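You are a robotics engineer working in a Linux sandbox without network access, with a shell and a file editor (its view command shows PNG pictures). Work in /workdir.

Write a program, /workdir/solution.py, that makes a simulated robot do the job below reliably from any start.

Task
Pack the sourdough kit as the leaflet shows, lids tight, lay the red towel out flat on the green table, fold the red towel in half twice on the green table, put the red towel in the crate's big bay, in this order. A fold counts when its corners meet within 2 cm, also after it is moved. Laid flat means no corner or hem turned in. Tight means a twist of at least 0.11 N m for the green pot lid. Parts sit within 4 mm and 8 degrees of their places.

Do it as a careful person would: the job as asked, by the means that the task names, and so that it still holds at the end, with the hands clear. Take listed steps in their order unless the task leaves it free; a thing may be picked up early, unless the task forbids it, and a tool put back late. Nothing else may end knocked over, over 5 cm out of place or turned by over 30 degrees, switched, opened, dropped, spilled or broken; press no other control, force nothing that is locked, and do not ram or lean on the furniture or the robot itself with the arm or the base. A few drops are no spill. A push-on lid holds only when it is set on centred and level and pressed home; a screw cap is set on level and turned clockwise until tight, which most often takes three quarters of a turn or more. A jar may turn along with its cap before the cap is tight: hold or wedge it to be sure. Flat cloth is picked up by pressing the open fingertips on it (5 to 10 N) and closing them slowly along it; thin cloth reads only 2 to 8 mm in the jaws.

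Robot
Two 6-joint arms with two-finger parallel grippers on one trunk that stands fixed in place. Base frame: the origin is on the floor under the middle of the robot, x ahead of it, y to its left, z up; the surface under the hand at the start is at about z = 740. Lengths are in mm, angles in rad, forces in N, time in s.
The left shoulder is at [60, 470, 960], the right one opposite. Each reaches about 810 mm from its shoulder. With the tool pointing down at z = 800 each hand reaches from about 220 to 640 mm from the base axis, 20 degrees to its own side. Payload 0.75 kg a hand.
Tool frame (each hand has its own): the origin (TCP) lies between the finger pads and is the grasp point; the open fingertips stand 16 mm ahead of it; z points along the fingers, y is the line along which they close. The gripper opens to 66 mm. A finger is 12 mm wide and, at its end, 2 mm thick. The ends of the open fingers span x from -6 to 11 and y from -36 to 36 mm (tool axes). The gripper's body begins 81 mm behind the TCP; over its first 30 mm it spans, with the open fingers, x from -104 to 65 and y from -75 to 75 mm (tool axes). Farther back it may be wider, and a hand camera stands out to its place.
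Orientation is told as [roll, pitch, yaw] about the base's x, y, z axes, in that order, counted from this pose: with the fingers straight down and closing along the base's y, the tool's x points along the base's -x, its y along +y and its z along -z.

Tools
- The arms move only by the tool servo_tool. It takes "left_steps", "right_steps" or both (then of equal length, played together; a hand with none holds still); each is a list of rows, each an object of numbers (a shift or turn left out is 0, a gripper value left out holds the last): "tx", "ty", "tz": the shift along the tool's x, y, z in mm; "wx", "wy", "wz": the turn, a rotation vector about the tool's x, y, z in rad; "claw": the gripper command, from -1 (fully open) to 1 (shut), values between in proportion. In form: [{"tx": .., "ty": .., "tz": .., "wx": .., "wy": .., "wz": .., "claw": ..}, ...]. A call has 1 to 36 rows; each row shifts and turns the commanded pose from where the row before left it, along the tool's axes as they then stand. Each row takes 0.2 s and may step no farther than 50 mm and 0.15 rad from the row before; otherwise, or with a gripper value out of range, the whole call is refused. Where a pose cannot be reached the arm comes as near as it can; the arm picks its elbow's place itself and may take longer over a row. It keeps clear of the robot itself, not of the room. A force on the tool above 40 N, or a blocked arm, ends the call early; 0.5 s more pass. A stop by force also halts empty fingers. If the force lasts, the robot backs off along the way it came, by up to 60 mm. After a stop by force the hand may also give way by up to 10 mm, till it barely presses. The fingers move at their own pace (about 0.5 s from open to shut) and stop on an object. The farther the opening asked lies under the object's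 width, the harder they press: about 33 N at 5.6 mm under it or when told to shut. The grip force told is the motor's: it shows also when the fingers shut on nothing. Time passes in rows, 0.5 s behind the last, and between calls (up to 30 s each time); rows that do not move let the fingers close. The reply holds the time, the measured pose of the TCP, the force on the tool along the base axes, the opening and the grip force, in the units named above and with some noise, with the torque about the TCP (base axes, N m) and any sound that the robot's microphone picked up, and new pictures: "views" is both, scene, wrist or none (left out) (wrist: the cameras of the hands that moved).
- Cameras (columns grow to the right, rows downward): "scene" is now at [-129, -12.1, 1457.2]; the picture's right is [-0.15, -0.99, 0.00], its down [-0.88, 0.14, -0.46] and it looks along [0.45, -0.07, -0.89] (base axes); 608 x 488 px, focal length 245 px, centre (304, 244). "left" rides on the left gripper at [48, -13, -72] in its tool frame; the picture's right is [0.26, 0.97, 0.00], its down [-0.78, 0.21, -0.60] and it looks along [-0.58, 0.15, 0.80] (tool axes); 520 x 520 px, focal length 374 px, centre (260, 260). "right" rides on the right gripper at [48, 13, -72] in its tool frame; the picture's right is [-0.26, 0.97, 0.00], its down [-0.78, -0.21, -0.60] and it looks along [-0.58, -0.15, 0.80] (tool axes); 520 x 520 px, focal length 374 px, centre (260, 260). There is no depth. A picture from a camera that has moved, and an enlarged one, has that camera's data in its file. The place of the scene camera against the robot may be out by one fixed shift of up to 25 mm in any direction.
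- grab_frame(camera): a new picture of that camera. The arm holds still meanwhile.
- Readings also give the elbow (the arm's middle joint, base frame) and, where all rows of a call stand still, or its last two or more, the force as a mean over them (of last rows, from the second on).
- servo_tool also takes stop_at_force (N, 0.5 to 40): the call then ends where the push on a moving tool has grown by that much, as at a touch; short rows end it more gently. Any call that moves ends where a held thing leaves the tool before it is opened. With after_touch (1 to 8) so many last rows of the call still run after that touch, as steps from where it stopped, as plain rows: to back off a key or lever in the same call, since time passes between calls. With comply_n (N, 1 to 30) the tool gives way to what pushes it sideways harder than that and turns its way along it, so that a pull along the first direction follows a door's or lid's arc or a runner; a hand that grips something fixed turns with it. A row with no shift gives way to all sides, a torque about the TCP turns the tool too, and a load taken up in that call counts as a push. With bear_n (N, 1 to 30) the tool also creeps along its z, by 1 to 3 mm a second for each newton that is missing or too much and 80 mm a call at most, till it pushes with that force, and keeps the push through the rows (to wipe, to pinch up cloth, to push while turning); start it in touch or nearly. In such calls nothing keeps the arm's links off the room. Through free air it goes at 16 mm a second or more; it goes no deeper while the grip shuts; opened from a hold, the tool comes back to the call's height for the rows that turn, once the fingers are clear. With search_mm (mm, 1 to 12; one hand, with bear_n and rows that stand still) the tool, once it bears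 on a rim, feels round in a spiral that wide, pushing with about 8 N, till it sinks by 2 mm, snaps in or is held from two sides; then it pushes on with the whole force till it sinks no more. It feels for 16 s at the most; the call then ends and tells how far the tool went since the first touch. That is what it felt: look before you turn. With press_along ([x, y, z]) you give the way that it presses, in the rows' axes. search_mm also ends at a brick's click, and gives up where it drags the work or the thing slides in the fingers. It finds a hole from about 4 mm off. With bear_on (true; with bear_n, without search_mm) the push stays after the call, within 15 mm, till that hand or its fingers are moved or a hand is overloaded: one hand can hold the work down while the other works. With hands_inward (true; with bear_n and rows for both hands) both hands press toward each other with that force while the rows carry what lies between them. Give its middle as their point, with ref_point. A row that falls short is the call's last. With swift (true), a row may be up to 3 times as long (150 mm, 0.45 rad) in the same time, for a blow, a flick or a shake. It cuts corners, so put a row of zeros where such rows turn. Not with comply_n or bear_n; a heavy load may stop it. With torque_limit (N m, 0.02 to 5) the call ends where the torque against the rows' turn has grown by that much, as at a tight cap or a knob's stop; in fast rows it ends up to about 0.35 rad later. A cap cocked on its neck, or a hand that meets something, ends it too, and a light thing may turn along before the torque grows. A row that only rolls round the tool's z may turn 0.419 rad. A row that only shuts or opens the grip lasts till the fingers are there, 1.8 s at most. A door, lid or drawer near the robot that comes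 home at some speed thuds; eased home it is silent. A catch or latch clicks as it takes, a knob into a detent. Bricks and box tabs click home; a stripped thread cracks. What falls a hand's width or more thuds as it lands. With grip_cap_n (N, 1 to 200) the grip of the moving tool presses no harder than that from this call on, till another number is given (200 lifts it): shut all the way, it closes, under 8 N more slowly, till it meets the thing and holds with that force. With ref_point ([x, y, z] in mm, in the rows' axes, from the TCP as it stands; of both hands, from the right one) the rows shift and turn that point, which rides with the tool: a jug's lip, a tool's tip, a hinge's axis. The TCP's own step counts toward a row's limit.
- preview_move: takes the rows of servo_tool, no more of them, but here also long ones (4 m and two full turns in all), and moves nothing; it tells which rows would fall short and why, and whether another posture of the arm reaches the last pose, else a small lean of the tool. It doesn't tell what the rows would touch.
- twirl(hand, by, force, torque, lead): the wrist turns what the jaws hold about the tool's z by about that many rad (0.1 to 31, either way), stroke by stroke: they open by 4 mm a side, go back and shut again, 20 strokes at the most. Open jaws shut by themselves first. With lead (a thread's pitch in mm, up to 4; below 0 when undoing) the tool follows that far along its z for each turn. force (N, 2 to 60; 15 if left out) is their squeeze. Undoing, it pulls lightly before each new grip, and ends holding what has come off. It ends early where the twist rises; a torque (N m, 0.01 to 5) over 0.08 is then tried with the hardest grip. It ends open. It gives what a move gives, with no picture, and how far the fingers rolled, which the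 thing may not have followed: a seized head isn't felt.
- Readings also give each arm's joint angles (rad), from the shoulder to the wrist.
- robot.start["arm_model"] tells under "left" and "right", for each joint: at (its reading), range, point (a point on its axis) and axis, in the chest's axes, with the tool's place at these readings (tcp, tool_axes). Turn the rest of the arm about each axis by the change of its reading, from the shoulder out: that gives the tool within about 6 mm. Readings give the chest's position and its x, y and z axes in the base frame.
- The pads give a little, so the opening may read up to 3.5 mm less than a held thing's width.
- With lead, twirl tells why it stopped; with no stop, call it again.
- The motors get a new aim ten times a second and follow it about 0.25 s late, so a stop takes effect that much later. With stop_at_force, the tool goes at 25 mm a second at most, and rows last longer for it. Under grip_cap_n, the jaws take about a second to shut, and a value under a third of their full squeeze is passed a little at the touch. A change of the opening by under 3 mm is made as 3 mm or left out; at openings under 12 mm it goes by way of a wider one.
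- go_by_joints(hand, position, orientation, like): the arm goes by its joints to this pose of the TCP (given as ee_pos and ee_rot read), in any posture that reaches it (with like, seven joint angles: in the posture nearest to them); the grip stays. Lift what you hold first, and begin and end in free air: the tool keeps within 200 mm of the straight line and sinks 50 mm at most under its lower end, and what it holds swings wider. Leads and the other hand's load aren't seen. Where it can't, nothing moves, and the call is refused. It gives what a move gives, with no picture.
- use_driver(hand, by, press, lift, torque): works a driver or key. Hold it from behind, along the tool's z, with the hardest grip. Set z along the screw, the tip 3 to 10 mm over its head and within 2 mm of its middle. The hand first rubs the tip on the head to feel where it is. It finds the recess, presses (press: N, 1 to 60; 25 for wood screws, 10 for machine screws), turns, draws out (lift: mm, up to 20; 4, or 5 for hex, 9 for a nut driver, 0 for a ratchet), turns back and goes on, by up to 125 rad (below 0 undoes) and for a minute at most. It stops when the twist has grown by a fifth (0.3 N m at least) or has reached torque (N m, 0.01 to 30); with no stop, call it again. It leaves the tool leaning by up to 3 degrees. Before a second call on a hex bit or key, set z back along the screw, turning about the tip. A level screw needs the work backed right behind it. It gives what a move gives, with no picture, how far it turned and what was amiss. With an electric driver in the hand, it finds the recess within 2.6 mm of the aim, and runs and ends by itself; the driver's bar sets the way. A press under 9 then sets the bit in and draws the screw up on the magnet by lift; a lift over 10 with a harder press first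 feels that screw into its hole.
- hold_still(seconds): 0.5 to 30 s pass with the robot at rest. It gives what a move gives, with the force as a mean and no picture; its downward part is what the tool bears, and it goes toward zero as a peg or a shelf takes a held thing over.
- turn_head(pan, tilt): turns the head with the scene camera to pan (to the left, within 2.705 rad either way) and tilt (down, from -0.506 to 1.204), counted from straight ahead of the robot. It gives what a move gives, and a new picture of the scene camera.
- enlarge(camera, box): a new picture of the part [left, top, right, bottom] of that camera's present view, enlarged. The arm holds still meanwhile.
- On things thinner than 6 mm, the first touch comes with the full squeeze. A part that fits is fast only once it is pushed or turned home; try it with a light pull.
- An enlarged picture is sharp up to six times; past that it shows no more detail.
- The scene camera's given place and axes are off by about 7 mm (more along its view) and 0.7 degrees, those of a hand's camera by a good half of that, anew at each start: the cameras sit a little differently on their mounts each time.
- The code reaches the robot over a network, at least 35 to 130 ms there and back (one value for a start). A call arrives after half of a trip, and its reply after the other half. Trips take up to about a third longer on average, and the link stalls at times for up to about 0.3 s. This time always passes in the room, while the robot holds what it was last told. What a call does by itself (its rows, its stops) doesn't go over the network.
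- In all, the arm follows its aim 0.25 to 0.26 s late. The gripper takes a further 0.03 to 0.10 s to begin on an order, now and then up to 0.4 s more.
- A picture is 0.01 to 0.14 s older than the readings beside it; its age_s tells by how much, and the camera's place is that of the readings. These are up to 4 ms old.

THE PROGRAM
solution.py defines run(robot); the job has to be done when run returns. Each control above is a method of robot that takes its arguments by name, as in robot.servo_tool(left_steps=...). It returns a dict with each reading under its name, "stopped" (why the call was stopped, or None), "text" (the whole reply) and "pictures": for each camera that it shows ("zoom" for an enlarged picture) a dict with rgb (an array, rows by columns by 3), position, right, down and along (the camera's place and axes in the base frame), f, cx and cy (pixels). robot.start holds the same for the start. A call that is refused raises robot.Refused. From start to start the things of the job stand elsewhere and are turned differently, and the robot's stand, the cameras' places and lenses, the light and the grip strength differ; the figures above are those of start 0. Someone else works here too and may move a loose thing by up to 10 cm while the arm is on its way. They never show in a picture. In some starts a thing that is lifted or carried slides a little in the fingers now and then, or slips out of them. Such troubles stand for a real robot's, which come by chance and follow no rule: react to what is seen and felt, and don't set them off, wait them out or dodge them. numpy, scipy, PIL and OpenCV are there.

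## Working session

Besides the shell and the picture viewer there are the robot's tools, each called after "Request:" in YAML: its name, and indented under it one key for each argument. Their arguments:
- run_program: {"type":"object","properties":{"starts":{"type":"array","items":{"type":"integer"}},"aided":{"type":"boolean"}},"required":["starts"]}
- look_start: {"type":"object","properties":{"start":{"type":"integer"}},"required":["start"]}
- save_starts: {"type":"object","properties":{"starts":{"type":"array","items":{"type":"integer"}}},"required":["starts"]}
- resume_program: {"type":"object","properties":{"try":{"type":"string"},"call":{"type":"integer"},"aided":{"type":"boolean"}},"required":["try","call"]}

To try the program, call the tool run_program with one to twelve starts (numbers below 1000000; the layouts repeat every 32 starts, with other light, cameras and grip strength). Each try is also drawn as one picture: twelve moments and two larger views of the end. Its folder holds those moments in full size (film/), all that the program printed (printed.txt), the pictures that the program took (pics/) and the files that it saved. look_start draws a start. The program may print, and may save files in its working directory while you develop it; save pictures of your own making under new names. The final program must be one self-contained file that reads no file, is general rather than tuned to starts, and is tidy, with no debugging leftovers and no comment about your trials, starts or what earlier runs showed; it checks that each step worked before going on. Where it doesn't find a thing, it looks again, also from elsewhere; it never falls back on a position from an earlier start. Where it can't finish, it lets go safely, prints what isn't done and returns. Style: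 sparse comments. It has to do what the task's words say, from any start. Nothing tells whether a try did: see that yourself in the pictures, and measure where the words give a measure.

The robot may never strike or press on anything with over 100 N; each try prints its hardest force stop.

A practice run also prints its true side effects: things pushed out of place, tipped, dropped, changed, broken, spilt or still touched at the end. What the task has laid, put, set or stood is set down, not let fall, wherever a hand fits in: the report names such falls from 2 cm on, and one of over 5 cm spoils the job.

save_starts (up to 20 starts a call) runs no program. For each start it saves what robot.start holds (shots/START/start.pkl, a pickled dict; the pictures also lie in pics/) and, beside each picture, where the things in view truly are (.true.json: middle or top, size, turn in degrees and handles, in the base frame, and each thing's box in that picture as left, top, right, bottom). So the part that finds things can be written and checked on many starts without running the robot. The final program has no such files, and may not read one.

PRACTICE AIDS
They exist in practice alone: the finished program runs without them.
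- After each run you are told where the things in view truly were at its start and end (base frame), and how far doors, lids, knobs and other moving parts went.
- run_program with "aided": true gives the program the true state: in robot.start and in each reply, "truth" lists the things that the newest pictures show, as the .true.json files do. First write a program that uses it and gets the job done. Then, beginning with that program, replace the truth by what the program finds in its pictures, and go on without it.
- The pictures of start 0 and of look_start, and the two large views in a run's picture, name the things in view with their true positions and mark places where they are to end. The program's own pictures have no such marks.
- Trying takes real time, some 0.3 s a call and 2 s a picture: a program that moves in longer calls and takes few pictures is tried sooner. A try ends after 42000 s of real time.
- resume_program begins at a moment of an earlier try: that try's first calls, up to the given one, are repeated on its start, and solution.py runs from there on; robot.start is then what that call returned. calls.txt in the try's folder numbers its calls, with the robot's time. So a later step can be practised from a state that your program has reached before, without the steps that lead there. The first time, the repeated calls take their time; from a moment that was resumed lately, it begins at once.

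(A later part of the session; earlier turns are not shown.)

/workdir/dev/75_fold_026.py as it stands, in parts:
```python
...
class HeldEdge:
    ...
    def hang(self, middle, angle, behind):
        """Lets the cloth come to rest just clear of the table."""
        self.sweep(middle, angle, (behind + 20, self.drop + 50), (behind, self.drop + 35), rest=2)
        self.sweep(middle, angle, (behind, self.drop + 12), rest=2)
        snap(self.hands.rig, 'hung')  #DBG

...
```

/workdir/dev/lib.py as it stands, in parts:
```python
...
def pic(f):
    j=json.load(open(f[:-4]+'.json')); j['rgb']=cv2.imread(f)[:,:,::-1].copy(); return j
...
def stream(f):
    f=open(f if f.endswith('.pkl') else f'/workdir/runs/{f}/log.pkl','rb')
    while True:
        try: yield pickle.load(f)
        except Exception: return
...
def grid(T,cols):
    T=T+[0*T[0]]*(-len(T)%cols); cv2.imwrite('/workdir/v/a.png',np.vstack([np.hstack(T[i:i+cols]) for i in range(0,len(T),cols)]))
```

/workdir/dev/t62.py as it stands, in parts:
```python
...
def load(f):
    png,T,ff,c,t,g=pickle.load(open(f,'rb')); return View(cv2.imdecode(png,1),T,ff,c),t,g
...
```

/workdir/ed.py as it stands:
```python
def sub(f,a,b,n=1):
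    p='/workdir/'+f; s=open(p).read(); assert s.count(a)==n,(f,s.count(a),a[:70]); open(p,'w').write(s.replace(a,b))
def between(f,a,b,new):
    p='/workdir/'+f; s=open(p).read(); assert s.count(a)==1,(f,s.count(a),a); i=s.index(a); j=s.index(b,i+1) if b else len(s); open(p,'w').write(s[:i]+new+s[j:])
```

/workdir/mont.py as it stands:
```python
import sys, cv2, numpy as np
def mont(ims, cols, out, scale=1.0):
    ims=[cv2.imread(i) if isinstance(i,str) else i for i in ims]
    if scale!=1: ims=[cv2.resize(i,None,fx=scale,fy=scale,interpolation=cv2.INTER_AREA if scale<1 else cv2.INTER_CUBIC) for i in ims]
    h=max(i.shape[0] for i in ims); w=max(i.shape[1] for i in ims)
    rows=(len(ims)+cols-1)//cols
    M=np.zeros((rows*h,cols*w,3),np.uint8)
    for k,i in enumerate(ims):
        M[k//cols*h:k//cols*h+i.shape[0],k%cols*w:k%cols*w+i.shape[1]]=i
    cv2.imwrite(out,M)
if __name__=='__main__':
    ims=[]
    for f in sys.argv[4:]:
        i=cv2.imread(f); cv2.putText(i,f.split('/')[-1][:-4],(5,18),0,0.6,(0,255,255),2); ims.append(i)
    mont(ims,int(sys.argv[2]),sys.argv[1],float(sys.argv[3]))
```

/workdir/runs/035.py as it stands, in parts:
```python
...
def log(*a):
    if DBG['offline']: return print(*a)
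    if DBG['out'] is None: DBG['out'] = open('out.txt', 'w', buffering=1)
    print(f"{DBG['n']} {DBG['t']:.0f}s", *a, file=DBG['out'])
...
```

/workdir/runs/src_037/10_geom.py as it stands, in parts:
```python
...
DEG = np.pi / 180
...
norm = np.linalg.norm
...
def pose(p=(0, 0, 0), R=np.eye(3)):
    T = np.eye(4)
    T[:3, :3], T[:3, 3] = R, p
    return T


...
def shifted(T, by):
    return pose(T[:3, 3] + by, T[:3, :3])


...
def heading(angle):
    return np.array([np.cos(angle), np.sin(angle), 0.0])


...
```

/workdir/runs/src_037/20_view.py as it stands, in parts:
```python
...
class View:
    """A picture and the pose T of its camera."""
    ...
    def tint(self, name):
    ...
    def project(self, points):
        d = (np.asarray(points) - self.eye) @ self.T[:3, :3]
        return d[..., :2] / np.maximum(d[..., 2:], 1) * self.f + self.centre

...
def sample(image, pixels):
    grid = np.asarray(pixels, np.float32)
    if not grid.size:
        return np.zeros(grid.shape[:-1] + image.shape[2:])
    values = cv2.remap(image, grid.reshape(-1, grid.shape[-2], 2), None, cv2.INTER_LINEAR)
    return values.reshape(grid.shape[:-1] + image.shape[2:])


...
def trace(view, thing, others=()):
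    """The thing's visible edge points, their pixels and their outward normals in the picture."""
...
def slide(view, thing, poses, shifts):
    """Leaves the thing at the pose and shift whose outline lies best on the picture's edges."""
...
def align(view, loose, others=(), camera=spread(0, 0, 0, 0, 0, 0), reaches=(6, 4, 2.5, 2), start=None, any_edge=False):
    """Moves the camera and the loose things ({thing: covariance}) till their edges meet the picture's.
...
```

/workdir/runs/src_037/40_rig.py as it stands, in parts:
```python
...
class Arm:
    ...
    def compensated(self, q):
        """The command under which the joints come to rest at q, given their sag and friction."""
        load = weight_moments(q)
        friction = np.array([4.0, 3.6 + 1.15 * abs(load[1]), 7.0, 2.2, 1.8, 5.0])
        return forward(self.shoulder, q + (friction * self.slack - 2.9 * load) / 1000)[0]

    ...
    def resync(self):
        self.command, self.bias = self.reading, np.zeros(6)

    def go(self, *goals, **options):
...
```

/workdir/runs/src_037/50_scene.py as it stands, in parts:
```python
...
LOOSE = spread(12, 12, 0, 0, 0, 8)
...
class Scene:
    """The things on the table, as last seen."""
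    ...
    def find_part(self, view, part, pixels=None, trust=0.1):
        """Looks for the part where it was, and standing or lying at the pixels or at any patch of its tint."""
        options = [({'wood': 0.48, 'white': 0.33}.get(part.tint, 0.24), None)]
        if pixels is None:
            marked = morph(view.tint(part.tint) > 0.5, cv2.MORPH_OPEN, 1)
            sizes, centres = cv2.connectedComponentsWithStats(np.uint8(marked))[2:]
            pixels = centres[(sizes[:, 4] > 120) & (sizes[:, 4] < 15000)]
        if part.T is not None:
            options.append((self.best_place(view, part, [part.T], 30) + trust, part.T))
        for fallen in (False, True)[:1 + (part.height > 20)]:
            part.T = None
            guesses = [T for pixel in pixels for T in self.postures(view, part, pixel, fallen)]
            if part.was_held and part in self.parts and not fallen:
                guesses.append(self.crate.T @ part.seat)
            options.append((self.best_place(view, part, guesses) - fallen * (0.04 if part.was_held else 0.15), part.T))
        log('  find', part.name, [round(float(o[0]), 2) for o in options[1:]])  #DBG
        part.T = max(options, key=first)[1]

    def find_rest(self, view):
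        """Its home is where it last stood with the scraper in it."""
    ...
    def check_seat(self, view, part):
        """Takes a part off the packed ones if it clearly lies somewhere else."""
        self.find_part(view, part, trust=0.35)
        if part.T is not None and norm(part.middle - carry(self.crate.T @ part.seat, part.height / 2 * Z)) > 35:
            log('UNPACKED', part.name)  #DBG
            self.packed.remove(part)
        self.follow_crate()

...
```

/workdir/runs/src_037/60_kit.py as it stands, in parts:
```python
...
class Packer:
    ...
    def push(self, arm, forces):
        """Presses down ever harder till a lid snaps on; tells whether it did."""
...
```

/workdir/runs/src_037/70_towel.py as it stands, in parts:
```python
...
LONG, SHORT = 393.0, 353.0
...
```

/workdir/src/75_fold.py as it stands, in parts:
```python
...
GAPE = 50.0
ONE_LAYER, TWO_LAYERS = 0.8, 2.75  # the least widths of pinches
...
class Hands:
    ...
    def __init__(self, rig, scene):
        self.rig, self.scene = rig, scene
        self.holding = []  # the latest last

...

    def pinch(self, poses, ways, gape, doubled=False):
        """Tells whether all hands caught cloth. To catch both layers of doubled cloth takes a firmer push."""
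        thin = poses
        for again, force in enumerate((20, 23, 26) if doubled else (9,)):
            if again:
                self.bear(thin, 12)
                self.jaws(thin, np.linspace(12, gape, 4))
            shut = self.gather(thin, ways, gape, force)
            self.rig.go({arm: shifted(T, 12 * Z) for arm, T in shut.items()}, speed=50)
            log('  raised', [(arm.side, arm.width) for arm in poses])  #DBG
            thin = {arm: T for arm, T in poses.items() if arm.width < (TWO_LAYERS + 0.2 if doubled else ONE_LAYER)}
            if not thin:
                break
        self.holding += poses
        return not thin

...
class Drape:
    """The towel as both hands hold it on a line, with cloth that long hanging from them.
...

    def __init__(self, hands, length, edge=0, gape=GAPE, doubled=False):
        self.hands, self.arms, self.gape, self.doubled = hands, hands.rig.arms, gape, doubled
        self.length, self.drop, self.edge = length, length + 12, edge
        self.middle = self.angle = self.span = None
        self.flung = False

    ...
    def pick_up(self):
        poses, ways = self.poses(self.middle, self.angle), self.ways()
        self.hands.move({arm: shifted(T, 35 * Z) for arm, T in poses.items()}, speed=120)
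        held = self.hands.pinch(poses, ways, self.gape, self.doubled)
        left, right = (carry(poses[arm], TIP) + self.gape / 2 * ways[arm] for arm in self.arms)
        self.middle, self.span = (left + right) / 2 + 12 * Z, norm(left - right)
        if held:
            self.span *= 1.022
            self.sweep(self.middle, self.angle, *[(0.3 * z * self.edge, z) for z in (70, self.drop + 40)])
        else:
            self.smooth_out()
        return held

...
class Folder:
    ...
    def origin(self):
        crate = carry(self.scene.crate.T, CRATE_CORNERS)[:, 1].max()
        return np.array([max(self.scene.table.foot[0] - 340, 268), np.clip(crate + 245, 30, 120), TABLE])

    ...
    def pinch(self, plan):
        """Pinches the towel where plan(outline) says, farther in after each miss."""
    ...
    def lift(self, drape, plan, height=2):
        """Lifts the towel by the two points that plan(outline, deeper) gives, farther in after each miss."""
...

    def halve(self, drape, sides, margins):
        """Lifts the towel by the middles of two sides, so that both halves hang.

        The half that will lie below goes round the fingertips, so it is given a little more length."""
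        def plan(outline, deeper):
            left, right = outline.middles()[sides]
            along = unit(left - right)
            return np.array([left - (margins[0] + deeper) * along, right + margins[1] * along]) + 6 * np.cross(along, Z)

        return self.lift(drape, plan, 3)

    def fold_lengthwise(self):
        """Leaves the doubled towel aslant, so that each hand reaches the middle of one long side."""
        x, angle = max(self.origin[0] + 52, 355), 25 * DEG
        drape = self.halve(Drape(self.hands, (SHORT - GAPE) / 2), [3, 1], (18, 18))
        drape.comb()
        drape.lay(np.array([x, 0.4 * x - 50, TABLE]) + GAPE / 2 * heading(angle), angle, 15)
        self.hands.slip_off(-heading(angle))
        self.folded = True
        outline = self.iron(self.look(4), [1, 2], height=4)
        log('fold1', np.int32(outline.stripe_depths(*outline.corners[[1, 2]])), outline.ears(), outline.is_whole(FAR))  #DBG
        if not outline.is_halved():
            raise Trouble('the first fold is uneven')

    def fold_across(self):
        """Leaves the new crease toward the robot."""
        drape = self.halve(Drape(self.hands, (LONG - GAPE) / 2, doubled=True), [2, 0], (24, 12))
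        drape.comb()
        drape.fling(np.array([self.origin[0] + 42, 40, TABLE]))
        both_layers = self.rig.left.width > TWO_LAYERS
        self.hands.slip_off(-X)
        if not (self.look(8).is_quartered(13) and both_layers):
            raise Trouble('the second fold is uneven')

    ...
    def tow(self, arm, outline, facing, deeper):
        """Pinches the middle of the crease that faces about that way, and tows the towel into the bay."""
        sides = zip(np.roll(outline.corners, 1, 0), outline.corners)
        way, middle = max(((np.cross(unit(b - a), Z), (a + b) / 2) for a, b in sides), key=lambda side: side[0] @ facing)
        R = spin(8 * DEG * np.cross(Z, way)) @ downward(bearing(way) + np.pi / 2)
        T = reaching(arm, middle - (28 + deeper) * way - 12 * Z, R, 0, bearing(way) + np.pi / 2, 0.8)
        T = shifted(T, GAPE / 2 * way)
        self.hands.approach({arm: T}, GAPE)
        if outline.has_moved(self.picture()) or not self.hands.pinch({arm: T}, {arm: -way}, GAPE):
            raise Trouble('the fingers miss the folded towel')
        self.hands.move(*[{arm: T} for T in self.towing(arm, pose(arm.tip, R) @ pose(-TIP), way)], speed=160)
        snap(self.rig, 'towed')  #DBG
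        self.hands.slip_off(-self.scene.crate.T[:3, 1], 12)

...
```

```bash
cd /workdir; sed -n 1,62p src/20_view.py; sed -n 133,226p src/20_view.py; sed -n 263,400p src/20_view.py
```

```text
# ---------------------------------------------------------------- pictures

# Each tint is a stretch in the plane of log(R/G) and log(B/G), with a tolerance.
TINTS = {
    'table': ((-.22, -.13), (-.29, -.19), .10),
    'green': ((-.60, -.28), (-1.2, -.48), .19),
    'yellow': ((.08, -.72), (.32, -1.9), .20),
    'blue': ((-.41, .21), (-.7, .5), .22),
    'purple': ((.19, .19), (.65, .65), .16),
    'red': ((.66, -.13), (1.7, -.3), .24),
    'wood': ((.12, -.24), (.30, -.60), .11),
    'grey': ((.01, -.07), (-.01, .06), .10),
}


class View:
    """A picture and the pose T of its camera."""

    def __init__(self, rgb, T, f, centre):
        self.T, self.f, self.centre = T, f, np.asarray(centre) - 0.5
        self.rgb = cv2.GaussianBlur(np.asarray(rgb, np.float32), (0, 0), 0.8)
        self.size = np.array(self.rgb.shape[1::-1])
        self.clear = np.ones(self.rgb.shape[:2], np.float32)
        logs = np.log(self.rgb + 6)
        self.chroma = logs[..., ::2] - logs[..., 1:2]
        usual = np.float32([-.255, -.155])
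        table = norm(self.chroma[::4, ::4] - usual, axis=2) < .16
        self.maps, self.light = {}, 150.0
        if table.sum() > 200:
            self.chroma -= np.median(self.chroma[::4, ::4][table], 0) - usual
            self.light = np.median(self.rgb[::4, ::4, 1][table])
        redness, blueness = np.moveaxis(self.chroma, 2, 0)
        glare = np.clip((self.rgb[..., 0] - 232) / 12, 0, 1) * (blueness < 0)  # it bleaches wood and red cloth
        redness += glare * np.clip(np.maximum(np.minimum(-0.5 * blueness, 0.2) - redness, 3 * redness - 0.75), 0, 0.25)

    @property
    def eye(self):
        return self.T[:3, 3]

    def tint(self, name):
        if name not in self.maps:
            if name == 'white':
                self.maps[name] = self.tint('grey') * np.clip(5 * self.rgb[..., 1] / self.light - 2.2, 0, 1)
            else:
                a, b, tolerance = map(np.float32, TINTS[name])
                along = np.clip((self.chroma - a) @ (b - a) / ((b - a) @ (b - a)), 0, 1)
                off = norm(self.chroma - a - along[..., None] * (b - a), axis=2)
                self.maps[name] = np.clip(2 - 1.5 * off / tolerance, 0, 1)
        return self.maps[name]

    def project(self, points):
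        d = (np.asarray(points) - self.eye) @ self.T[:3, :3]
        return d[..., :2] / np.maximum(d[..., 2:], 1) * self.f + self.centre

    def onto(self, pixels, z):
        d = (np.asarray(pixels) - self.centre) / self.f @ self.T[:3, :2].T + self.T[:3, 2]
        return self.eye + d * (z - self.eye[2]) / d[..., 2:]

    def sees(self, points):
        return sample(self.clear, self.project(points)) > 0.99


class Thing:
    """A rigid thing made of drums and blocks; T is the pose of the middle of its foot."""

    def __init__(self, name, tint, solids, rims=(), seat=None):
        self.name, self.tint, self.solids, self.rims, self.seat = name, tint, solids, rims, seat
        self.is_round = solids[0][2]
        self.radius = max(high[0] for _, high, _ in solids)
        self.width = 2 * max(high[1] for _, high, _ in solids)
        self.height = max([high[2] for _, high, _ in solids] + [centre[2] for centre, _ in rims])
        self.turns = 24 if self.is_round else 2
        self.T, self.was_held = None, False

    @property
    def foot(self):
        return self.T[:3, 3]

    @property
    def middle(self):
        return carry(self.T, self.height / 2 * Z)

    @property
    def top(self):
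        return max(carry(self.T, corners)[:, 2].max() for corners in self.corners())

    def girth(self, hold):
        """Its width between the fingers when hold is its pose in the tool frame."""
        return self.height if abs(hold[1, 2]) > 0.7 else self.width

    def posed(self, middle, yaw, fallen):
        return pose(middle, spin(yaw * Z) @ spin(np.pi / 2 * fallen * X)) @ pose(-self.height / 2 * Z)

    def corners(self):
        """For each solid, points that span it, in the thing's own frame."""
        for low, high, is_round in self.solids:
            plan = (ring(0 * Z, high[0], 12)[:, 0, :2] if is_round else
                    [(x, y) for x in np.linspace(low[0], high[0], 5) for y in (low[1], high[1])])
            yield np.array([[x, y, z] for x, y in plan for z in (low[2], high[2])])

    def cast(self, eye, points):
        """Where the rays from the eye first meet the thing; 1 is at the points."""
        back = inverse(self.T)
        o = carry(back, eye)
        d = carry(back, points) - o + 1e-9
        nearest = np.full(len(d), np.inf)
        for low, high, is_round in self.solids:
            a, b = (low - o) / d, (high - o) / d
            near, far = np.minimum(a, b).max(1), np.maximum(a, b).min(1)
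            if is_round:
                A, B = (d[:, :2] ** 2).sum(1), d[:, :2] @ o[:2]
                root = np.sqrt(np.maximum(B * B - A * (o[:2] @ o[:2] - high[0] ** 2), 0))
                near, far = np.maximum(near, (-B - root) / A), np.minimum(far, (root - B) / A)
            nearest = np.where((0 < near) & (near < far), np.minimum(nearest, near), nearest)
        return nearest

    def contour(self, eye, step):
        return np.vstack([edge for low, high, is_round in self.solids
                          for edge in (drum_outline if is_round else block_outline)(low, high, eye, step)])

    def markings(self, step):
        return [ring(np.array(centre, float), radius, step, -1.0) for centre, radius in self.rims]

    def outline(self, view):
        step = 4 * norm(view.eye - self.middle) / view.f
        contour = self.contour(carry(inverse(self.T), view.eye), step)
        edges = np.vstack([contour] + self.markings(step)) @ self.T[:3, :3].T
        edges[:, 0] += self.foot
        meets = self.cast(view.eye, edges[:, 0] + 0.8 * edges[:, 2])
        return edges[np.where(np.arange(len(edges)) < len(contour), np.isinf(meets), meets > 0.999)]


class Crate(Thing):
    DECK, FLOOR = 23.0, 5.0
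    HOLES = ((-78, -161, 27.3), (0, -161, 24.85), (78, -161, 22.4), (78, -95, 19.9), (-82, -95, 20.4))
    SLOT = np.array([0, -93.0, 0])
    BAY = np.array([0, 62.0, FLOOR])

    def __init__(self):
        solids = [block((-126, -195, 0), (126, -65, self.DECK)), block((-126, 190, 0), (126, 195, 36)),
                  block((-126, -65, 0), (-121, 195, 36)), block((121, -65, 0), (126, 195, 36))]
        super().__init__('crate', 'wood', solids, [((x, y, self.DECK), r) for x, y, r in self.HOLES])

    def contour(self, eye, step):
        edges = super().contour(eye, step)
        inside = (np.abs(edges[:, 0, :2]) < (125, 194)).all(1)
        edges[inside, 0, 2] = np.maximum(edges[inside, 0, 2], self.FLOOR)
        return edges

    def markings(self, step):
        slot = self.SLOT + self.DECK * Z
        sides = [line(slot + side * across - along, slot + side * across + along, -side * unit(across), step)
                 for across, along in ((3.05 * Y, 40 * X), (41.3 * X, 2 * Y)) for side in (-1, 1)]
        return super().markings(step) + sides


def trace(view, thing, others=()):
    """The thing's visible edge points, their pixels and their outward normals in the picture."""
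    edges = thing.outline(view)
    edges = edges[view.sees(edges[:, 0])]
    for other in others:
        if other is not thing:
            behind = np.inf if other.tint == thing.tint else 1.0
            edges = edges[(other.cast(view.eye, edges[:, 0] + 1.5 * edges[:, 2] + 1.5 * Z) >= behind)
                          & (other.cast(view.eye, edges[:, 0] - edges[:, 2] + 1.5 * Z) >= 1.0)]
    pixels = view.project(edges[:, 0])
    normals = unit(view.project(edges[:, 0] + edges[:, 1]) - pixels)[:, ::-1] * (1, -1)
    outward = ((view.project(edges[:, 0] + edges[:, 2]) - pixels) * normals).sum(1)
    return edges[:, 0], pixels, normals * np.sign(outward)[:, None]


def probe(view, tint, pixels, normals, reach, any_edge=False):
    """How far out along each normal the picture's edge lies, and how distinct it is (0 to 1)."""
    steps = np.arange(-reach - 3.5, reach + 3.6, 0.5)
    grid = pixels[:, None] + steps[:, None] * normals[:, None]
    beside = normals[:, None, ::-1] * (1.2, -1.2)
    rgb = (sample(view.rgb, grid + beside) + sample(view.rgb, grid - beside)) / 2
    member, clear = sample(view.tint(tint), grid), sample(view.clear, grid) > 0.99
    change = (rgb[:, 4:-8] - rgb[:, 8:-4]) / (rgb.mean((1, 2), keepdims=True) + 20)
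    contrast = norm(change, axis=2)
    fitting = np.maximum(member[:, :-12] - member[:, 12:], 0)
    if tint in ('wood', 'white'):
        fitting = np.maximum(fitting, member[:, :-12] * np.minimum(change[..., 0] * 8, 1))
    if any_edge:
        fitting = np.maximum(fitting, np.minimum(5 * contrast, 0.7))
    fitting *= clear[:, :-12] & clear[:, 12:]
    before, middle, after = contrast[:, :-2], contrast[:, 1:-1], contrast[:, 2:]
    fitting = fitting[:, 1:-1] * (middle >= np.maximum(before, after))
    offsets = steps[7:-7] + (after - before) / np.maximum(8 * middle - 4 * before - 4 * after, 1e-3)
    best = np.arange(len(pixels)), (middle * fitting * np.exp(-0.5 * (steps[7:-7] / reach) ** 2)).argmax(1)
    return np.clip(offsets[best], -reach, reach), fitting[best]


def match(view, traces, reach, width=3):
    """The shift of the traced outlines, within reach pixels, that best agrees with the tints."""
    span = np.arange(-(reach // width), reach // width + 1) * width
    shifts = np.stack(np.meshgrid(span, span), -1).reshape(-1, 1, 2)
    score, count = np.zeros(len(shifts)), 8
    for tint, (_, pixels, normals) in traces:
        if len(pixels):
            some = slice(None, None, 1 + len(pixels) // 120)
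            at, out = pixels[some] + shifts, width * normals[some]
            inside, outside = sample(view.tint(tint), at - out), sample(view.tint(tint), at + out)
            if tint == 'wood':
                darker = sample(view.rgb, at + out)[..., 0] / (sample(view.rgb, at - out)[..., 0] + 1)
                outside = outside * np.clip(5 * darker - 3.7, 0, 1)
            score += (inside * (1 - outside) * sample(view.clear, at + out)).sum(1)
            count += at.shape[1]
    best = score.argmax()
    return score[best] / count, shifts[best, 0]


def overlap(view, thing, others):
    """How well the thing's coloured faces take in the patch of its tint, which glare and labels may thin out."""
    steps = np.linspace(-0.72, 0.72, 40) * max(thing.height, 2 * thing.radius)
    points = thing.middle + np.array(list(itertools.product(steps, steps))) @ view.T[:3, :2].T
    for other in others:
        if other is not thing:
            points = points[other.cast(view.eye, points) >= (np.inf if other.tint == thing.tint else 1.0)]
    points = points[view.sees(points)]
    depths = np.minimum(thing.cast(view.eye, points), 2)
    hits = carry(inverse(thing.T), view.eye + depths[:, None] * (points - view.eye))
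    expected = depths < 2
    for centre, radius in thing.rims:
        expected &= norm(hits - centre, axis=1) > radius + 1
    seen = sample(view.tint(thing.tint), view.project(points)) > 0.5
    inside, filled = (expected & seen).sum() / (10 + np.array([seen.sum(), expected.sum()]))
    return inside * min(filled / 0.3, 0.8 + 0.2 * filled)


def slide(view, thing, poses, shifts):
    """Leaves the thing at the pose and shift whose outline lies best on the picture's edges."""
    soft = cv2.GaussianBlur(np.log(view.rgb + 15), (0, 0), 2.5)
    slopes = [cv2.Sobel(soft, cv2.CV_32F, 1 - k, k) * view.clear[..., None] for k in (0, 1)]
    options = []
    for thing.T in poses:
        points, _, normals = (values[::3] for values in trace(view, thing))
        if len(points) > 8:
            pixels = view.project(points + shifts[:, None])
            across = norm(sum(sample(slopes[k], pixels) * normals[:, k, None] for k in (0, 1)), axis=2)
            scores = np.tanh(across / 0.5).mean(1) - 0.003 * norm(shifts, axis=1)
            options.append((scores.max(), shifted(thing.T, shifts[scores.argmax()])))
    thing.T = max(options, key=first, default=(0, thing.T))[1]


def aim(view, things, others, reach, rolls=(0,)):
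    """Turns the camera so that the outlines of the things roughly cover them."""
    start, options = view.T, []
    for roll in rolls:
        view.T = start @ pose(R=spin(roll * DEG * Z))
        score, shift = match(view, [(thing.tint, trace(view, thing, others)) for thing in things], reach, 4)
        options.append((score, view.T @ pose(R=spin(np.array([shift[1], -shift[0], 0]) * 0.85 / view.f))))
    view.T = max(options, key=first)[1]


def align(view, loose, others=(), camera=spread(0, 0, 0, 0, 0, 0), reaches=(6, 4, 2.5, 2), start=None, any_edge=False):
    """Moves the camera and the loose things ({thing: covariance}) till their edges meet the picture's.

    Returns the share of each thing's outline that was found, and the camera's new covariance."""
    bodies = [view] + list(loose)
    origins = [view.T if start is None else start] + [thing.T for thing in loose]
    prior = np.zeros((6 * len(bodies),) * 2)
    for k, covariance in enumerate([camera] + list(loose.values())):
        prior[6 * k:6 * k + 6, 6 * k:6 * k + 6] = np.linalg.inv(covariance)
    found, normal = dict.fromkeys(loose, 0.0), prior
    for reach in reaches:
        slopes, offsets, strengths = [], [], []
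        for k, thing in enumerate(loose, 1):
            points, pixels, normals = trace(view, thing, others)
            if len(points) < 4:
                continue
            offset, strength = probe(view, thing.tint, pixels, normals, reach, any_edge)
            found[thing] = ((strength > 0.3) & (np.abs(offset) < 1.5)).sum() / (len(points) + 8)
            depth = (points - view.eye) @ view.T[:3, 2]
            pull = np.c_[view.f * normals, -((pixels - view.centre) * normals).sum(1)] / depth[:, None]
            pull = pull @ view.T[:3, :3].T
            slope = np.zeros((len(points), len(prior)))
            slope[:, :6] = -np.c_[pull, np.cross(points - view.eye, pull)]
            slope[:, 6 * k:6 * k + 6] = np.c_[pull, np.cross(points - thing.foot, pull)]
            slopes.append(slope)
            offsets.append(offset)
            strengths.append(strength * (strength > 0.2))
        if not slopes:
            break
        slope, offset, strength = np.vstack(slopes), np.concatenate(offsets), np.concatenate(strengths)
        gone = np.concatenate([gap(origin, body.T) for origin, body in zip(origins, bodies)])
        step = np.zeros(len(prior))
        for scale in (1, 0.5, 0.35, 0.3):
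            weight = strength / (1 + ((offset - slope @ step) / (scale * reach)) ** 2) ** 2
            normal = slope.T @ (weight[:, None] * slope) + prior
            step = np.linalg.solve(normal, slope.T @ (weight * offset) - prior @ gone)
        for body, twist in zip(bodies, step.reshape(-1, 6)):
            body.T = nudged(body.T, twist)
    return found, np.linalg.inv(normal)[:6, :6]
```

```bash
cd /workdir; cat > e1.py <<'E'
from ed import *
sub('src/40_rig.py',"""        self.command, self.bias = self.reading, np.zeros(6)
""","""        self.slack, self.bias = np.zeros(6), np.zeros(6)
        self.command = self.compensated(self.angles)
""")
f='src/75_fold.py'
between(f,"    def pinch(self, poses, ways, gape, doubled=False):","            if again:",'''    def pinch(self, poses, ways, gape, forces=(9,), least=ONE_LAYER):
        """Tries with each of the forces till all hands have caught cloth of the least width; tells whether they did."""
        thin = poses
        for again, force in enumerate(forces):
''')
sub(f,"(TWO_LAYERS + 0.2 if doubled else ONE_LAYER)}","least}")
sub(f,"""    def __init__(self, hands, length, edge=0, gape=GAPE, doubled=False):
        self.hands, self.arms, self.gape, self.doubled = hands, hands.rig.arms, gape, doubled
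""","""    def __init__(self, hands, length, edge=0, gape=GAPE, **pinching):
        self.hands, self.arms, self.gape, self.pinching = hands, hands.rig.arms, gape, pinching
""")
sub(f,"self.hands.pinch(poses, ways, self.gape, self.doubled)","self.hands.pinch(poses, ways, self.gape, **self.pinching)")
sub(f,'''    def halve(self, drape, sides, margins):
        """Lifts the towel by the middles of two sides, so that both halves hang.

        The half that will lie below goes round the fingertips, so it is given a little more length."""''','''    def halve(self, drape, sides, margins, extra):
        """Lifts the towel by the middles of two sides, so that both halves hang.

        The half that will lie below goes round the fingertips, so it is given a little extra length."""''')
sub(f,"+ 6 * np.cross(along, Z)\n\n        return self.lift(drape, plan, 3)","+ extra * np.cross(along, Z)\n\n        return self.lift(drape, plan, 3)")
sub(f,"""        drape = self.halve(Drape(self.hands, (SHORT - GAPE) / 2), [3, 1], (18, 18))
""","""        drape = self.halve(Drape(self.hands, (SHORT - gape) / 2, gape=gape), [3, 1], (18, 18), 3)
""")
sub(f,"x, angle = max(self.origin[0] + 52, 355), 25 * DEG","x, angle, gape = max(self.origin[0] + 52, 355), 25 * DEG, 56")
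sub(f,"+ GAPE / 2 * heading(angle), angle, 15)","+ gape / 2 * heading(angle), angle, 15)")
sub(f,'''        """Leaves the new crease toward the robot."""
        drape = self.halve(Drape(self.hands, (LONG - GAPE) / 2, doubled=True), [2, 0], (24, 12))
''','''        """Leaves the new crease toward the robot. To catch both layers takes a firm push."""
        drape = Drape(self.hands, (LONG - GAPE) / 2, forces=(20, 23, 26), least=TWO_LAYERS + 0.2)
        self.halve(drape, [2, 0], (24, 12), 6)
''')
sub(f,"middle - (28 + deeper) * way","middle - (34 + deeper) * way")
sub(f,"not self.hands.pinch({arm: T}, {arm: -way}, GAPE):","not self.hands.pinch({arm: T}, {arm: -way}, GAPE, least=TWO_LAYERS + 0.2):")
f='src/50_scene.py'
sub(f,'''        """Looks for the part where it was, and standing or lying at the pixels or at any patch of its tint."""''','''        """Looks for the part where it was, and standing or lying at the pixels or at any patch of its tint; returns the fit."""''')
sub(f,"        part.T = max(options, key=first)[1]\n\n    def find_rest","        score, part.T = max(options, key=first)\n        return score\n\n    def find_rest")
sub(f,"""        self.find_part(view, part, trust=0.35)
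        if part.T is not None and norm(""","""        is_clear = self.find_part(view, part, trust=0.35) > 0.52
        if is_clear and norm(""")
E
python3 e1.py; diff <(cat runs/src_035/75_fold.py) src/75_fold.py | grep -A3 -B3 -E "fold_length|halve\(" | head -70; ls runs/037_start75/pics | sed -n 40,75p | tr '\n' ' '
```

```text
>                 except Trouble:
>                     log('TROUBLE', _sys.exc_info()[1])  #DBG
511c514
<     def halve(self, drape, sides, margins, offset):
---
>     def halve(self, drape, sides, margins, extra):
514c517
<         The half that will lie below goes round the fingertips, so it is given more length by the offset."""
---
--
>             return np.array([left - (margins[0] + deeper) * along, right + margins[1] * along]) + extra * np.cross(along, Z)
524,525c527,528
<         x, angle = max(self.origin[0] + 52, 355), 25 * DEG
<         drape = self.halve(Drape(self.hands, (SHORT - GAPE) / 2), [3, 1], (18, 18), 6)
---
>         x, angle, gape = max(self.origin[0] + 52, 355), 25 * DEG, 56
>         drape = self.halve(Drape(self.hands, (SHORT - gape) / 2, gape=gape), [3, 1], (18, 18), 3)
527c530
<         drape.lay(np.array([x, 0.4 * x - 50, TABLE]) + GAPE / 2 * heading(angle), angle, 15)
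---
--
<         end, angle, edge = np.array([min(x + 165, 450), 10, TABLE]), -63 * DEG, FAR
<         V = DBG.get('V', 'A')  #DBG
<         if V != 'A': end, angle, edge = np.array([x + 42, 40, TABLE]), 0, NEAR  #DBG
<         drape = self.halve(Drape(self.hands, (LONG - GAPE) / 2, doubled=True), [2, 0], (24, 12), 4 * edge)
<         drape.comb() if V != 'A' else snap(self.rig, 'lifted')  #DBG
<         drape.fling(end, angle, edge)
<         DBG.get('again', lambda *a: 0)(drape, end, angle, edge)  #DBG
--
---
>         """Leaves the new crease toward the robot. To catch both layers takes a firm push."""
>         drape = Drape(self.hands, (LONG - GAPE) / 2, forces=(20, 23, 26), least=TWO_LAYERS + 0.2)
>         self.halve(drape, [2, 0], (24, 12), 6)
>         drape.comb()
>         drape.fling(np.array([self.origin[0] + 42, 40, TABLE]))
>         both_layers = self.rig.left.width > TWO_LAYERS
027_zoom.png 028_zoom.json 028_zoom.png 029_zoom.json 029_zoom.png 030_zoom.json 030_zoom.png 031_zoom.json 031_zoom.png 032_zoom.json 032_zoom.png 036_right.json 036_right.png 051_zoom.json 051_zoom.png 052_zoom.json 052_zoom.png 053_zoom.json 053_zoom.png 054_zoom.json 054_zoom.png 055_zoom.json 055_zoom.png 056_zoom.json 056_zoom.png 060_right.json 060_right.png 075_zoom.json 075_zoom.png 077_zoom.json 077_zoom.png 078_zoom.json 078_zoom.png 079_zoom.json 079_zoom.png 080_zoom.json 
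```

```bash
cd /workdir; ls runs/037_start75/pics/*.png | sed 's/.*\///; s/.png//' | sed -n 28,70p | tr '\n' ' '; sed -n 148,170p runs/037_start75/out.txt | cut -c1-140; ls runs/037_start75 | grep -E "^(d|s|v|ck)" | sed -n 20,50p | tr '\n' ' '
```

```text
052_zoom 053_zoom 054_zoom 055_zoom 056_zoom 060_right 075_zoom 077_zoom 078_zoom 079_zoom 080_zoom 081_zoom 086_left 098_zoom 1001_left 1004_right 1006_zoom 1007_zoom 1008_zoom 1009_zoom 1010_zoom 1011_zoom 1014_left 1023_left 1031_zoom 1032_zoom 1033_zoom 1034_zoom 1035_zoom 1036_zoom 1045_right 1057_zoom 1058_zoom 1059_zoom 1060_zoom 1061_zoom 1062_zoom 1066_right 1078_zoom 1079_zoom 1080_zoom 1081_zoom 1082_zoom 160 248s   ! servo_tool {'stopped': 'stopped in row 12 (right hand): the held thing left the tool; the commanded pose is now the measured on
160 248s TROUBLE the brush slipped out of the fingers
167 251s   find green pot [0.8, 0.69, 0.46]
167 251s   find yellow pot [0.84, 0.74, 0.56]
167 251s   find purple pot [0.79, 0.69, 0.41]
167 251s   find blue pot [0.78, 0.67, 0.47]
167 251s   find green lid [0.91, 0.81]
167 251s   find yellow lid [0.91, 0.81]
167 251s   find purple lid [0.92, 0.82]
167 251s   find blue lid [0.89, 0.79]
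167 251s   find brush [0.23, 0.37]
167 251s   find scraper rest [0.91, 0.76]
167 251s   TRUE crate [422.0, -326.0, 758.0] tilt 0 yaw 179.0 est-true [ 0.5 -0.6  0.2] tilt 0.0 yaw 179.5 {}
169 259s   find brush [0.17, 0.31]
172 265s   find brush [0.11, 0.06]
175 273s   find brush [0.15, -0.04]
178 282s   find brush [0.19, -0.04]
181 290s   find brush [0.23, 0.37]
184 297s   find brush [0.07, -0.04]
187 304s   find brush [0.18, -0.04]
190 309s   find brush [0.0, -0.02]
190 309s TROUBLE the brush is nowhere to be seen
197 312s   find green pot [0.79, 0.68, 0.48]
d0143_hold.jpg d0143_left.jpg d0152_right.jpg d0167_survey.jpg d0169_search.jpg d0172_search.jpg d0175_search.jpg d0178_search.jpg d0181_search.jpg d0184_search.jpg d0187_search.jpg d0190_search.jpg d0197_survey.jpg d0199_search.jpg d0202_search.jpg d0205_search.jpg d0208_search.jpg d0211_search.jpg d0214_search.jpg d0217_search.jpg d0220_search.jpg d0227_survey.jpg d0229_search.jpg d0232_search.jpg d0235_search.jpg d0238_search.jpg d0241_search.jpg d0244_search.jpg d0247_search.jpg d0250_search.jpg d0257_survey.jpg 
```

```bash
cd /workdir; python3 - <<'E'
import cv2,numpy as np
d='runs/037_start75/'
a=cv2.imread(d+'d0167_survey.jpg'); print(a.shape)
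h,w=a.shape[:2]
a=a[int(h*.35):, int(w*.45):]; a=cv2.resize(a,None,fx=520/a.shape[0],fy=520/a.shape[0])
b=cv2.resize(cv2.imread(d+'d0178_search.jpg'),(520,520))
cv2.imwrite('v/a.png',np.hstack([a,b]))
E
cd dev; python3 - <<'E'
from lib import *
for k,r in enumerate(stream('037_start75')):
    if k==166:
        print(type(r),[type(x) for x in r]); 
        print([t for t in r[-1].get('truth',[]) if 'brush' in t['name']]); break
E
cat kmock.py | head -60
```

```text
(976, 1824, 3)
<class 'tuple'> [<class 'str'>, <class 'dict'>, <class 'dict'>, <class 'float'>]
# kinematic kit mock: catches Python errors and strain
__name__='x'; exec(open('/workdir/dev/t13.py').read()); exec(open('/workdir/dev/ident.py').read()); exec(open('/workdir/dev/x2.py').read())
class K:
    class Refused(Exception): pass
    def __init__(s,rig,scene): s.rig,s.scene=rig,scene; s.cmd={a.side:a.command.copy() for a in rig.arms}; s.w={'left':66.,'right':66.}; s.t=0; s.n=0; s.q={}
    def servo_tool(s,left_steps=(),right_steps=(),**k):
        assert 0<max(len(left_steps),len(right_steps))<=36
        r={'stopped':None,'heard':'snap'}; hard={}
        for a,rows in zip(s.rig.arms,(left_steps,right_steps)):
            h=a.side
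            for row in list(rows)+[{}]:
                s.cmd[h]=s.cmd[h]@nudged(pose(),np.array([row.get(x,0) for x in ROW_KEYS],float))
                q=backward(a.shoulder,s.cmd[h]); w=weight_moments(q); q=q+2.9*w/1000; fr=np.array([4,3.6+1.15*abs(w[1]),7,2.2,1.8,5])/1000; s.q[h]=np.clip(s.q.get(h,q),q-fr,q+fr); T=forward(a.shoulder,s.q[h])[0]; hard[h]=max(hard.get(h,0),a.strain(T))
                if 'claw' in row:
                    g=[p.girth(inverse(T)@p.T) for p in s.scene.known[1:] if norm(p.middle-carry(T,TIP))<50 and carry(T,TIP)[2]<p.top+1 and s.w[h]>p.girth(inverse(T)@p.T)-1]
                    s.w[h]=max([(1-row['claw'])*33]+g[-1:])
            s.n+=len(rows)>0 and list(rows[0])==['wz']
            r.update({h+'_ee_pos':T[:3,3],h+'_ee_rot':Rotation.from_matrix(T[:3,:3]@downward(0).T).as_euler('xyz'),h+'_grip_width':s.w[h],h+'_ft_force':[0,0,0],h+'_ft_torque':[0,0,.4*(s.n>22)]})
        s.t+=.6+.2*max(len(left_steps),len(right_steps)); r['time_s']=s.t
        if max(hard.values())>.95: print('   STRAIN %.2f'%max(hard.values()),[f.name for f in _tb.extract_stack()[2:-2]][1:5])
        return r
_record=lambda *a:None
def log(*a):
    if not a[0].startswith((' ','taking','took','corner','inserted','put','hop','DONE','dra')): print(*a)
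for i in map(int,sys.argv[1:]):
    rig,s,p=world(i); rig.robot=K(rig,s); DBG['drops']=dict(DROPS.get(i,{})); print('=====',i)
    def survey(*a):
        rig.park()
        for part in s.parts:
            if part.T is None:
                at=next(p.free_spots(Relief(s),60))[:3,3] if DROPS[i][part.name][0]!='bay' else carry(s.crate.T,[0,20,5]); fallen=part.height>20; part.T=part.posed(at+(part.width if fallen else part.height)/2*Z,i,fallen)
    def sight(arm,*a):
        if arm.load: arm.load.T=arm.tool@arm.hold
        return collections.defaultdict(lambda:1)
    s.survey,s.sight,s.check_blade=survey,sight,sight
    def drag(sf,base=.9*CRATE_CORNERS,old=p.drag_crate):
        path=p.plan_drag(sf,base); old(sf,base); s.crate.T=path[-1]@inverse(path[0])@s.crate.T; s.follow_crate()
    p.drag_crate=drag
    attempt(p.pack); attempt(p.set_rest_aside); attempt(p.push_crate_aside); attempt(p.put_rest_back); print('time',rig.robot.t)Traceback (most recent call last):
  File "<stdin>", line 5, in <module>
AttributeError: 'float' object has no attribute 'get'
```

View /workdir/v/a.png

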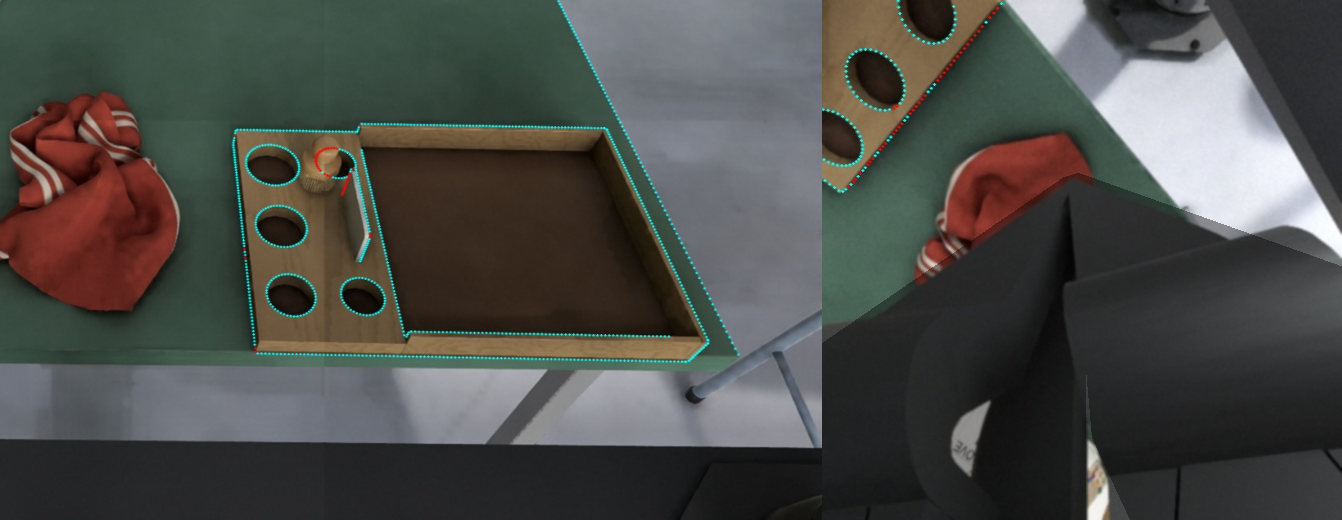

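```bash
cd /workdir/dev; grep -n "def zooms" -A12 t96.py; grep -n "def checkpoint" -A22 dbg.py; ls ../runs/037_start75/ck*; ls ../runs/037_start75/pics/*.png | sed 's/.*\///; s/.png//' | sort -n | sed -n 40,90p | tr '\n' ' '
```

```text
13:def zooms(d):
14-    F=sorted(glob.glob(d+'/pics/*_zoom.png'),key=lambda f:int(os.path.basename(f).split('_')[0])); N=[i for i,e in enumerate(stream(d+'/log.pkl'),1) if e[0]=='enlarge']
15-    assert abs(len(F)-len(N))<2,(len(F),len(N))
16-    return dict(zip(N,F))
17-if __name__=='__main__':
18-  T=[]
19-  for s in sys.argv[2:]:
20-    d='../runs/037_start'+s; O=open(d+'/out.txt').read().splitlines()
21-    a=next(i for i,l in enumerate(O) if 'CHECKPOINT '+sys.argv[1] in l); n=int(next(l for l in O[a:] if ' pinch ' in l).split()[0])
22-    M=zooms(d); zs=[k for k in M if k<n][-2:]; rig,st=arms_at(d,zs[-1])
23-    P=[pic(M[k]) for k in zs]; v=View(np.hstack([p['rgb'] for p in P]),st['head'][0],P[0]['f'],(P[0]['cx'],P[0]['cy']))
24-    for arm in rig.arms:
25-        c=np.int32(v.project(arm.tip)); h=40; k=3
70:def checkpoint(scene, tag, **more):
71-    rig = scene.rig
72-    st = dict(arms=[{k: v for k, v in vars(a).items() if k not in ('rig', 'load')} for a in rig.arms], head=(rig.head.T, rig.head.f, rig.head.centre + .5, rig.head.size),
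73-              things={t.name: t.T for t in [scene.table, scene.crate, scene.rest] + scene.parts}, packed=[t.name for t in scene.packed], towel=scene.towel, leaflet=scene.leaflet, more=more, gauge=DBG.get('gauge', 0))
74-    _pickle.dump(st, open(f"ck_{DBG['n']:04d}_{tag}.pkl", 'wb')); log('CHECKPOINT', tag)
75-def restore(robot):
76-    import base64, zlib
77-    S = _pickle.loads(zlib.decompress(base64.b64decode(STATE)))
78-    now = robot.hold_still(seconds=0.5)['time_s']; st = S[min(S, key=lambda t: abs(t + 0.7 - now))]; log('RESUME', st['more']['name'], now)
79-    rig = Rig.__new__(Rig); rig.robot, rig.reply, rig.sounds = robot, robot.start, ''
80-    rig.arms = rig.left, rig.right = Arm.__new__(Arm), Arm.__new__(Arm)
81-    for a, d in zip(rig.arms, st['arms']): vars(a).update(d, rig=rig, load=None)
82-    T, f, c, size = st['head']; rig.head = View(np.zeros((size[1], size[0], 3)), T, f, c)
83-    rig.call('hold_still', seconds=0.5)
84-    s = Scene(rig)
85-    for t in [s.table, s.crate, s.rest] + s.parts: t.T = st['things'][t.name]
86-    s.packed = [t for t in s.parts if t.name in st['packed']]; s.towel, s.leaflet = st['towel'], st['leaflet']; DBG['gauge'] = st['gauge']
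87-    return rig, s, st['more']
../runs/037_start75/ck_0947_packed.pkl
../runs/037_start75/ck_1117_aside.pkl
../runs/037_start75/ck_1408_flat.pkl
../runs/037_start75/ck_1451_aside.pkl
086_left 098_zoom 109_zoom 114_right 115_zoom 149_zoom 150_zoom 151_zoom 152_zoom 153_zoom 154_zoom 158_left 168_left 178_right 189_zoom 190_zoom 191_zoom 192_zoom 193_zoom 194_zoom 197_left 200_right 204_left 207_right 211_left 214_right 217_left 221_right 223_zoom 224_zoom 225_zoom 226_zoom 227_zoom 228_zoom 230_left 234_right 237_left 240_right 244_left 247_right 250_left 254_right 256_zoom 257_zoom 258_zoom 259_zoom 260_zoom 261_zoom 263_left 267_right 270_left 
```

```bash
cd /workdir/dev; cat > t101.py <<'E'
from lib import *
d='../runs/037_start75/'; st=pickle.load(open(d+'ck_0947_packed.pkl','rb'))
def ov(n):
    P=[pic(d+'pics/%03d_zoom.png'%k) for k in range(n,n+6)]
    return View(np.vstack([np.hstack([p['rgb'] for p in P[j:j+3]]) for j in (0,3)]),st['head'][0],P[0]['f'],(P[0]['cx'],P[0]['cy']))
s=Scene(None)
for t in [s.table,s.crate,s.rest]+s.parts: t.T=st['things'][t.name]
s.towel=st['towel']; b=s.brush; b.was_held=True
if __name__=='__main__':
  for k,r in enumerate(stream('037_start75'),1):
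    if 161<=k<=167:
        t=[t for t in r[2].get('truth',[]) if 'brush' in t['name']]
        if t: print(t[0]); break
  T=[]
  for n in (189,149):
    v=ov(n); t0=time.time(); C=s.crate.T
    for thing in (s.crate,s.scraper):
        for p in trace(v,thing)[1]: cv2.circle(v.clear,tuple(np.int32(p)),5,0,-1)
    sh=np.array([[x,y,0] for x in range(-115,116,3) for y in range(-185,-70,3)])-[0,-130,0]
    o=[]
    for x in range(-100,101,40):
      for y in (-170,-130,-90):
        slide(v,b,[C@pose([x,y,23])],np.array([[i,j,0] for i in range(-21,22,3) for j in range(-21,22,3)])) if (x,y)==(-100,-130) or 0 else None
    soft=cv2.GaussianBlur(np.log(v.rgb+15),(0,0),1.5); sl=[cv2.Sobel(soft.mean(2),cv2.CV_32F,1-k,k)*v.clear for k in (0,1)]
    b.T=C@pose([0,-130,23]); clear=v.clear; v.clear=np.ones_like(clear); pts,_,nm=trace(v,b); px=v.project(pts+(sh@C[:3,:3].T)[:,None])
    g=np.stack([sample(a,px) for a in sl],-1); ac=np.abs((g*nm).sum(2)); sc=(ac**3/(norm(g,axis=2)+.03)**3).mean(1)
    T0=b.T
    for k in np.argsort(-sc)[:4]:
        b.T=shifted(T0,C[:3,:3]@sh[k]); f=align(v,{b:LOOSE},[s.scraper],reaches=(4,2,2),any_edge=True)[0][b]; print(n,'%.2f %.2f'%(sc[k],f),b.foot)
        if k==sc.argmax():
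            c=np.int32(v.project(b.middle)); I=cv2.resize(np.uint8(np.clip(v.rgb[c[1]-60:c[1]+60,c[0]-60:c[0]+60,::-1]*1.5,0,255)),None,fx=3,fy=3)
            for p in trace(v,b)[1]: cv2.circle(I,tuple(np.int32((p-c+60.5)*3)),1,(255,255,0),-1)
            T.append(I)
    print(time.time()-t0)
  grid(T,2)
E
OMP_NUM_THREADS=1 python3 t101.py
```

```text
Traceback (most recent call last):
  File "/workdir/dev/t101.py", line 7, in <module>
    for t in [s.table,s.crate,s.rest]+s.parts: t.T=st['things'][t.name]
                                                   ~~~~~~~~~~~~^^^^^^^^
KeyError: 'brush'
```

```bash
cd /workdir/dev; sed -i "s/st\['things'\]\[t.name\]/st['things'].get(t.name)/" t101.py; OMP_NUM_THREADS=1 python3 t101.py
```

```text
{'name': 'round flour brush', 'centre': [483.0, -208.0, 791.0], 'size': [38.0, 38.0, 56.0], 'yaw': 24.0, 'tilt': 0, 'foot_top_z': [763.0, 819.0]}
189 0.44 0.72 [ 483.35 -208.16  763.  ]
189 0.41 0.72 [ 482.86 -207.94  763.  ]
189 0.40 0.63 [ 482.56 -207.9   763.  ]
189 0.40 0.71 [ 483.37 -208.17  763.  ]
0.2728877067565918
149 0.38 0.34 [ 310.33 -148.33  763.  ]
149 0.37 0.27 [ 314.09 -148.18  763.  ]
149 0.37 0.46 [ 451.84 -146.57  763.  ]
149 0.37 0.46 [ 456.11 -146.72  763.  ]
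0.24933624267578125
```

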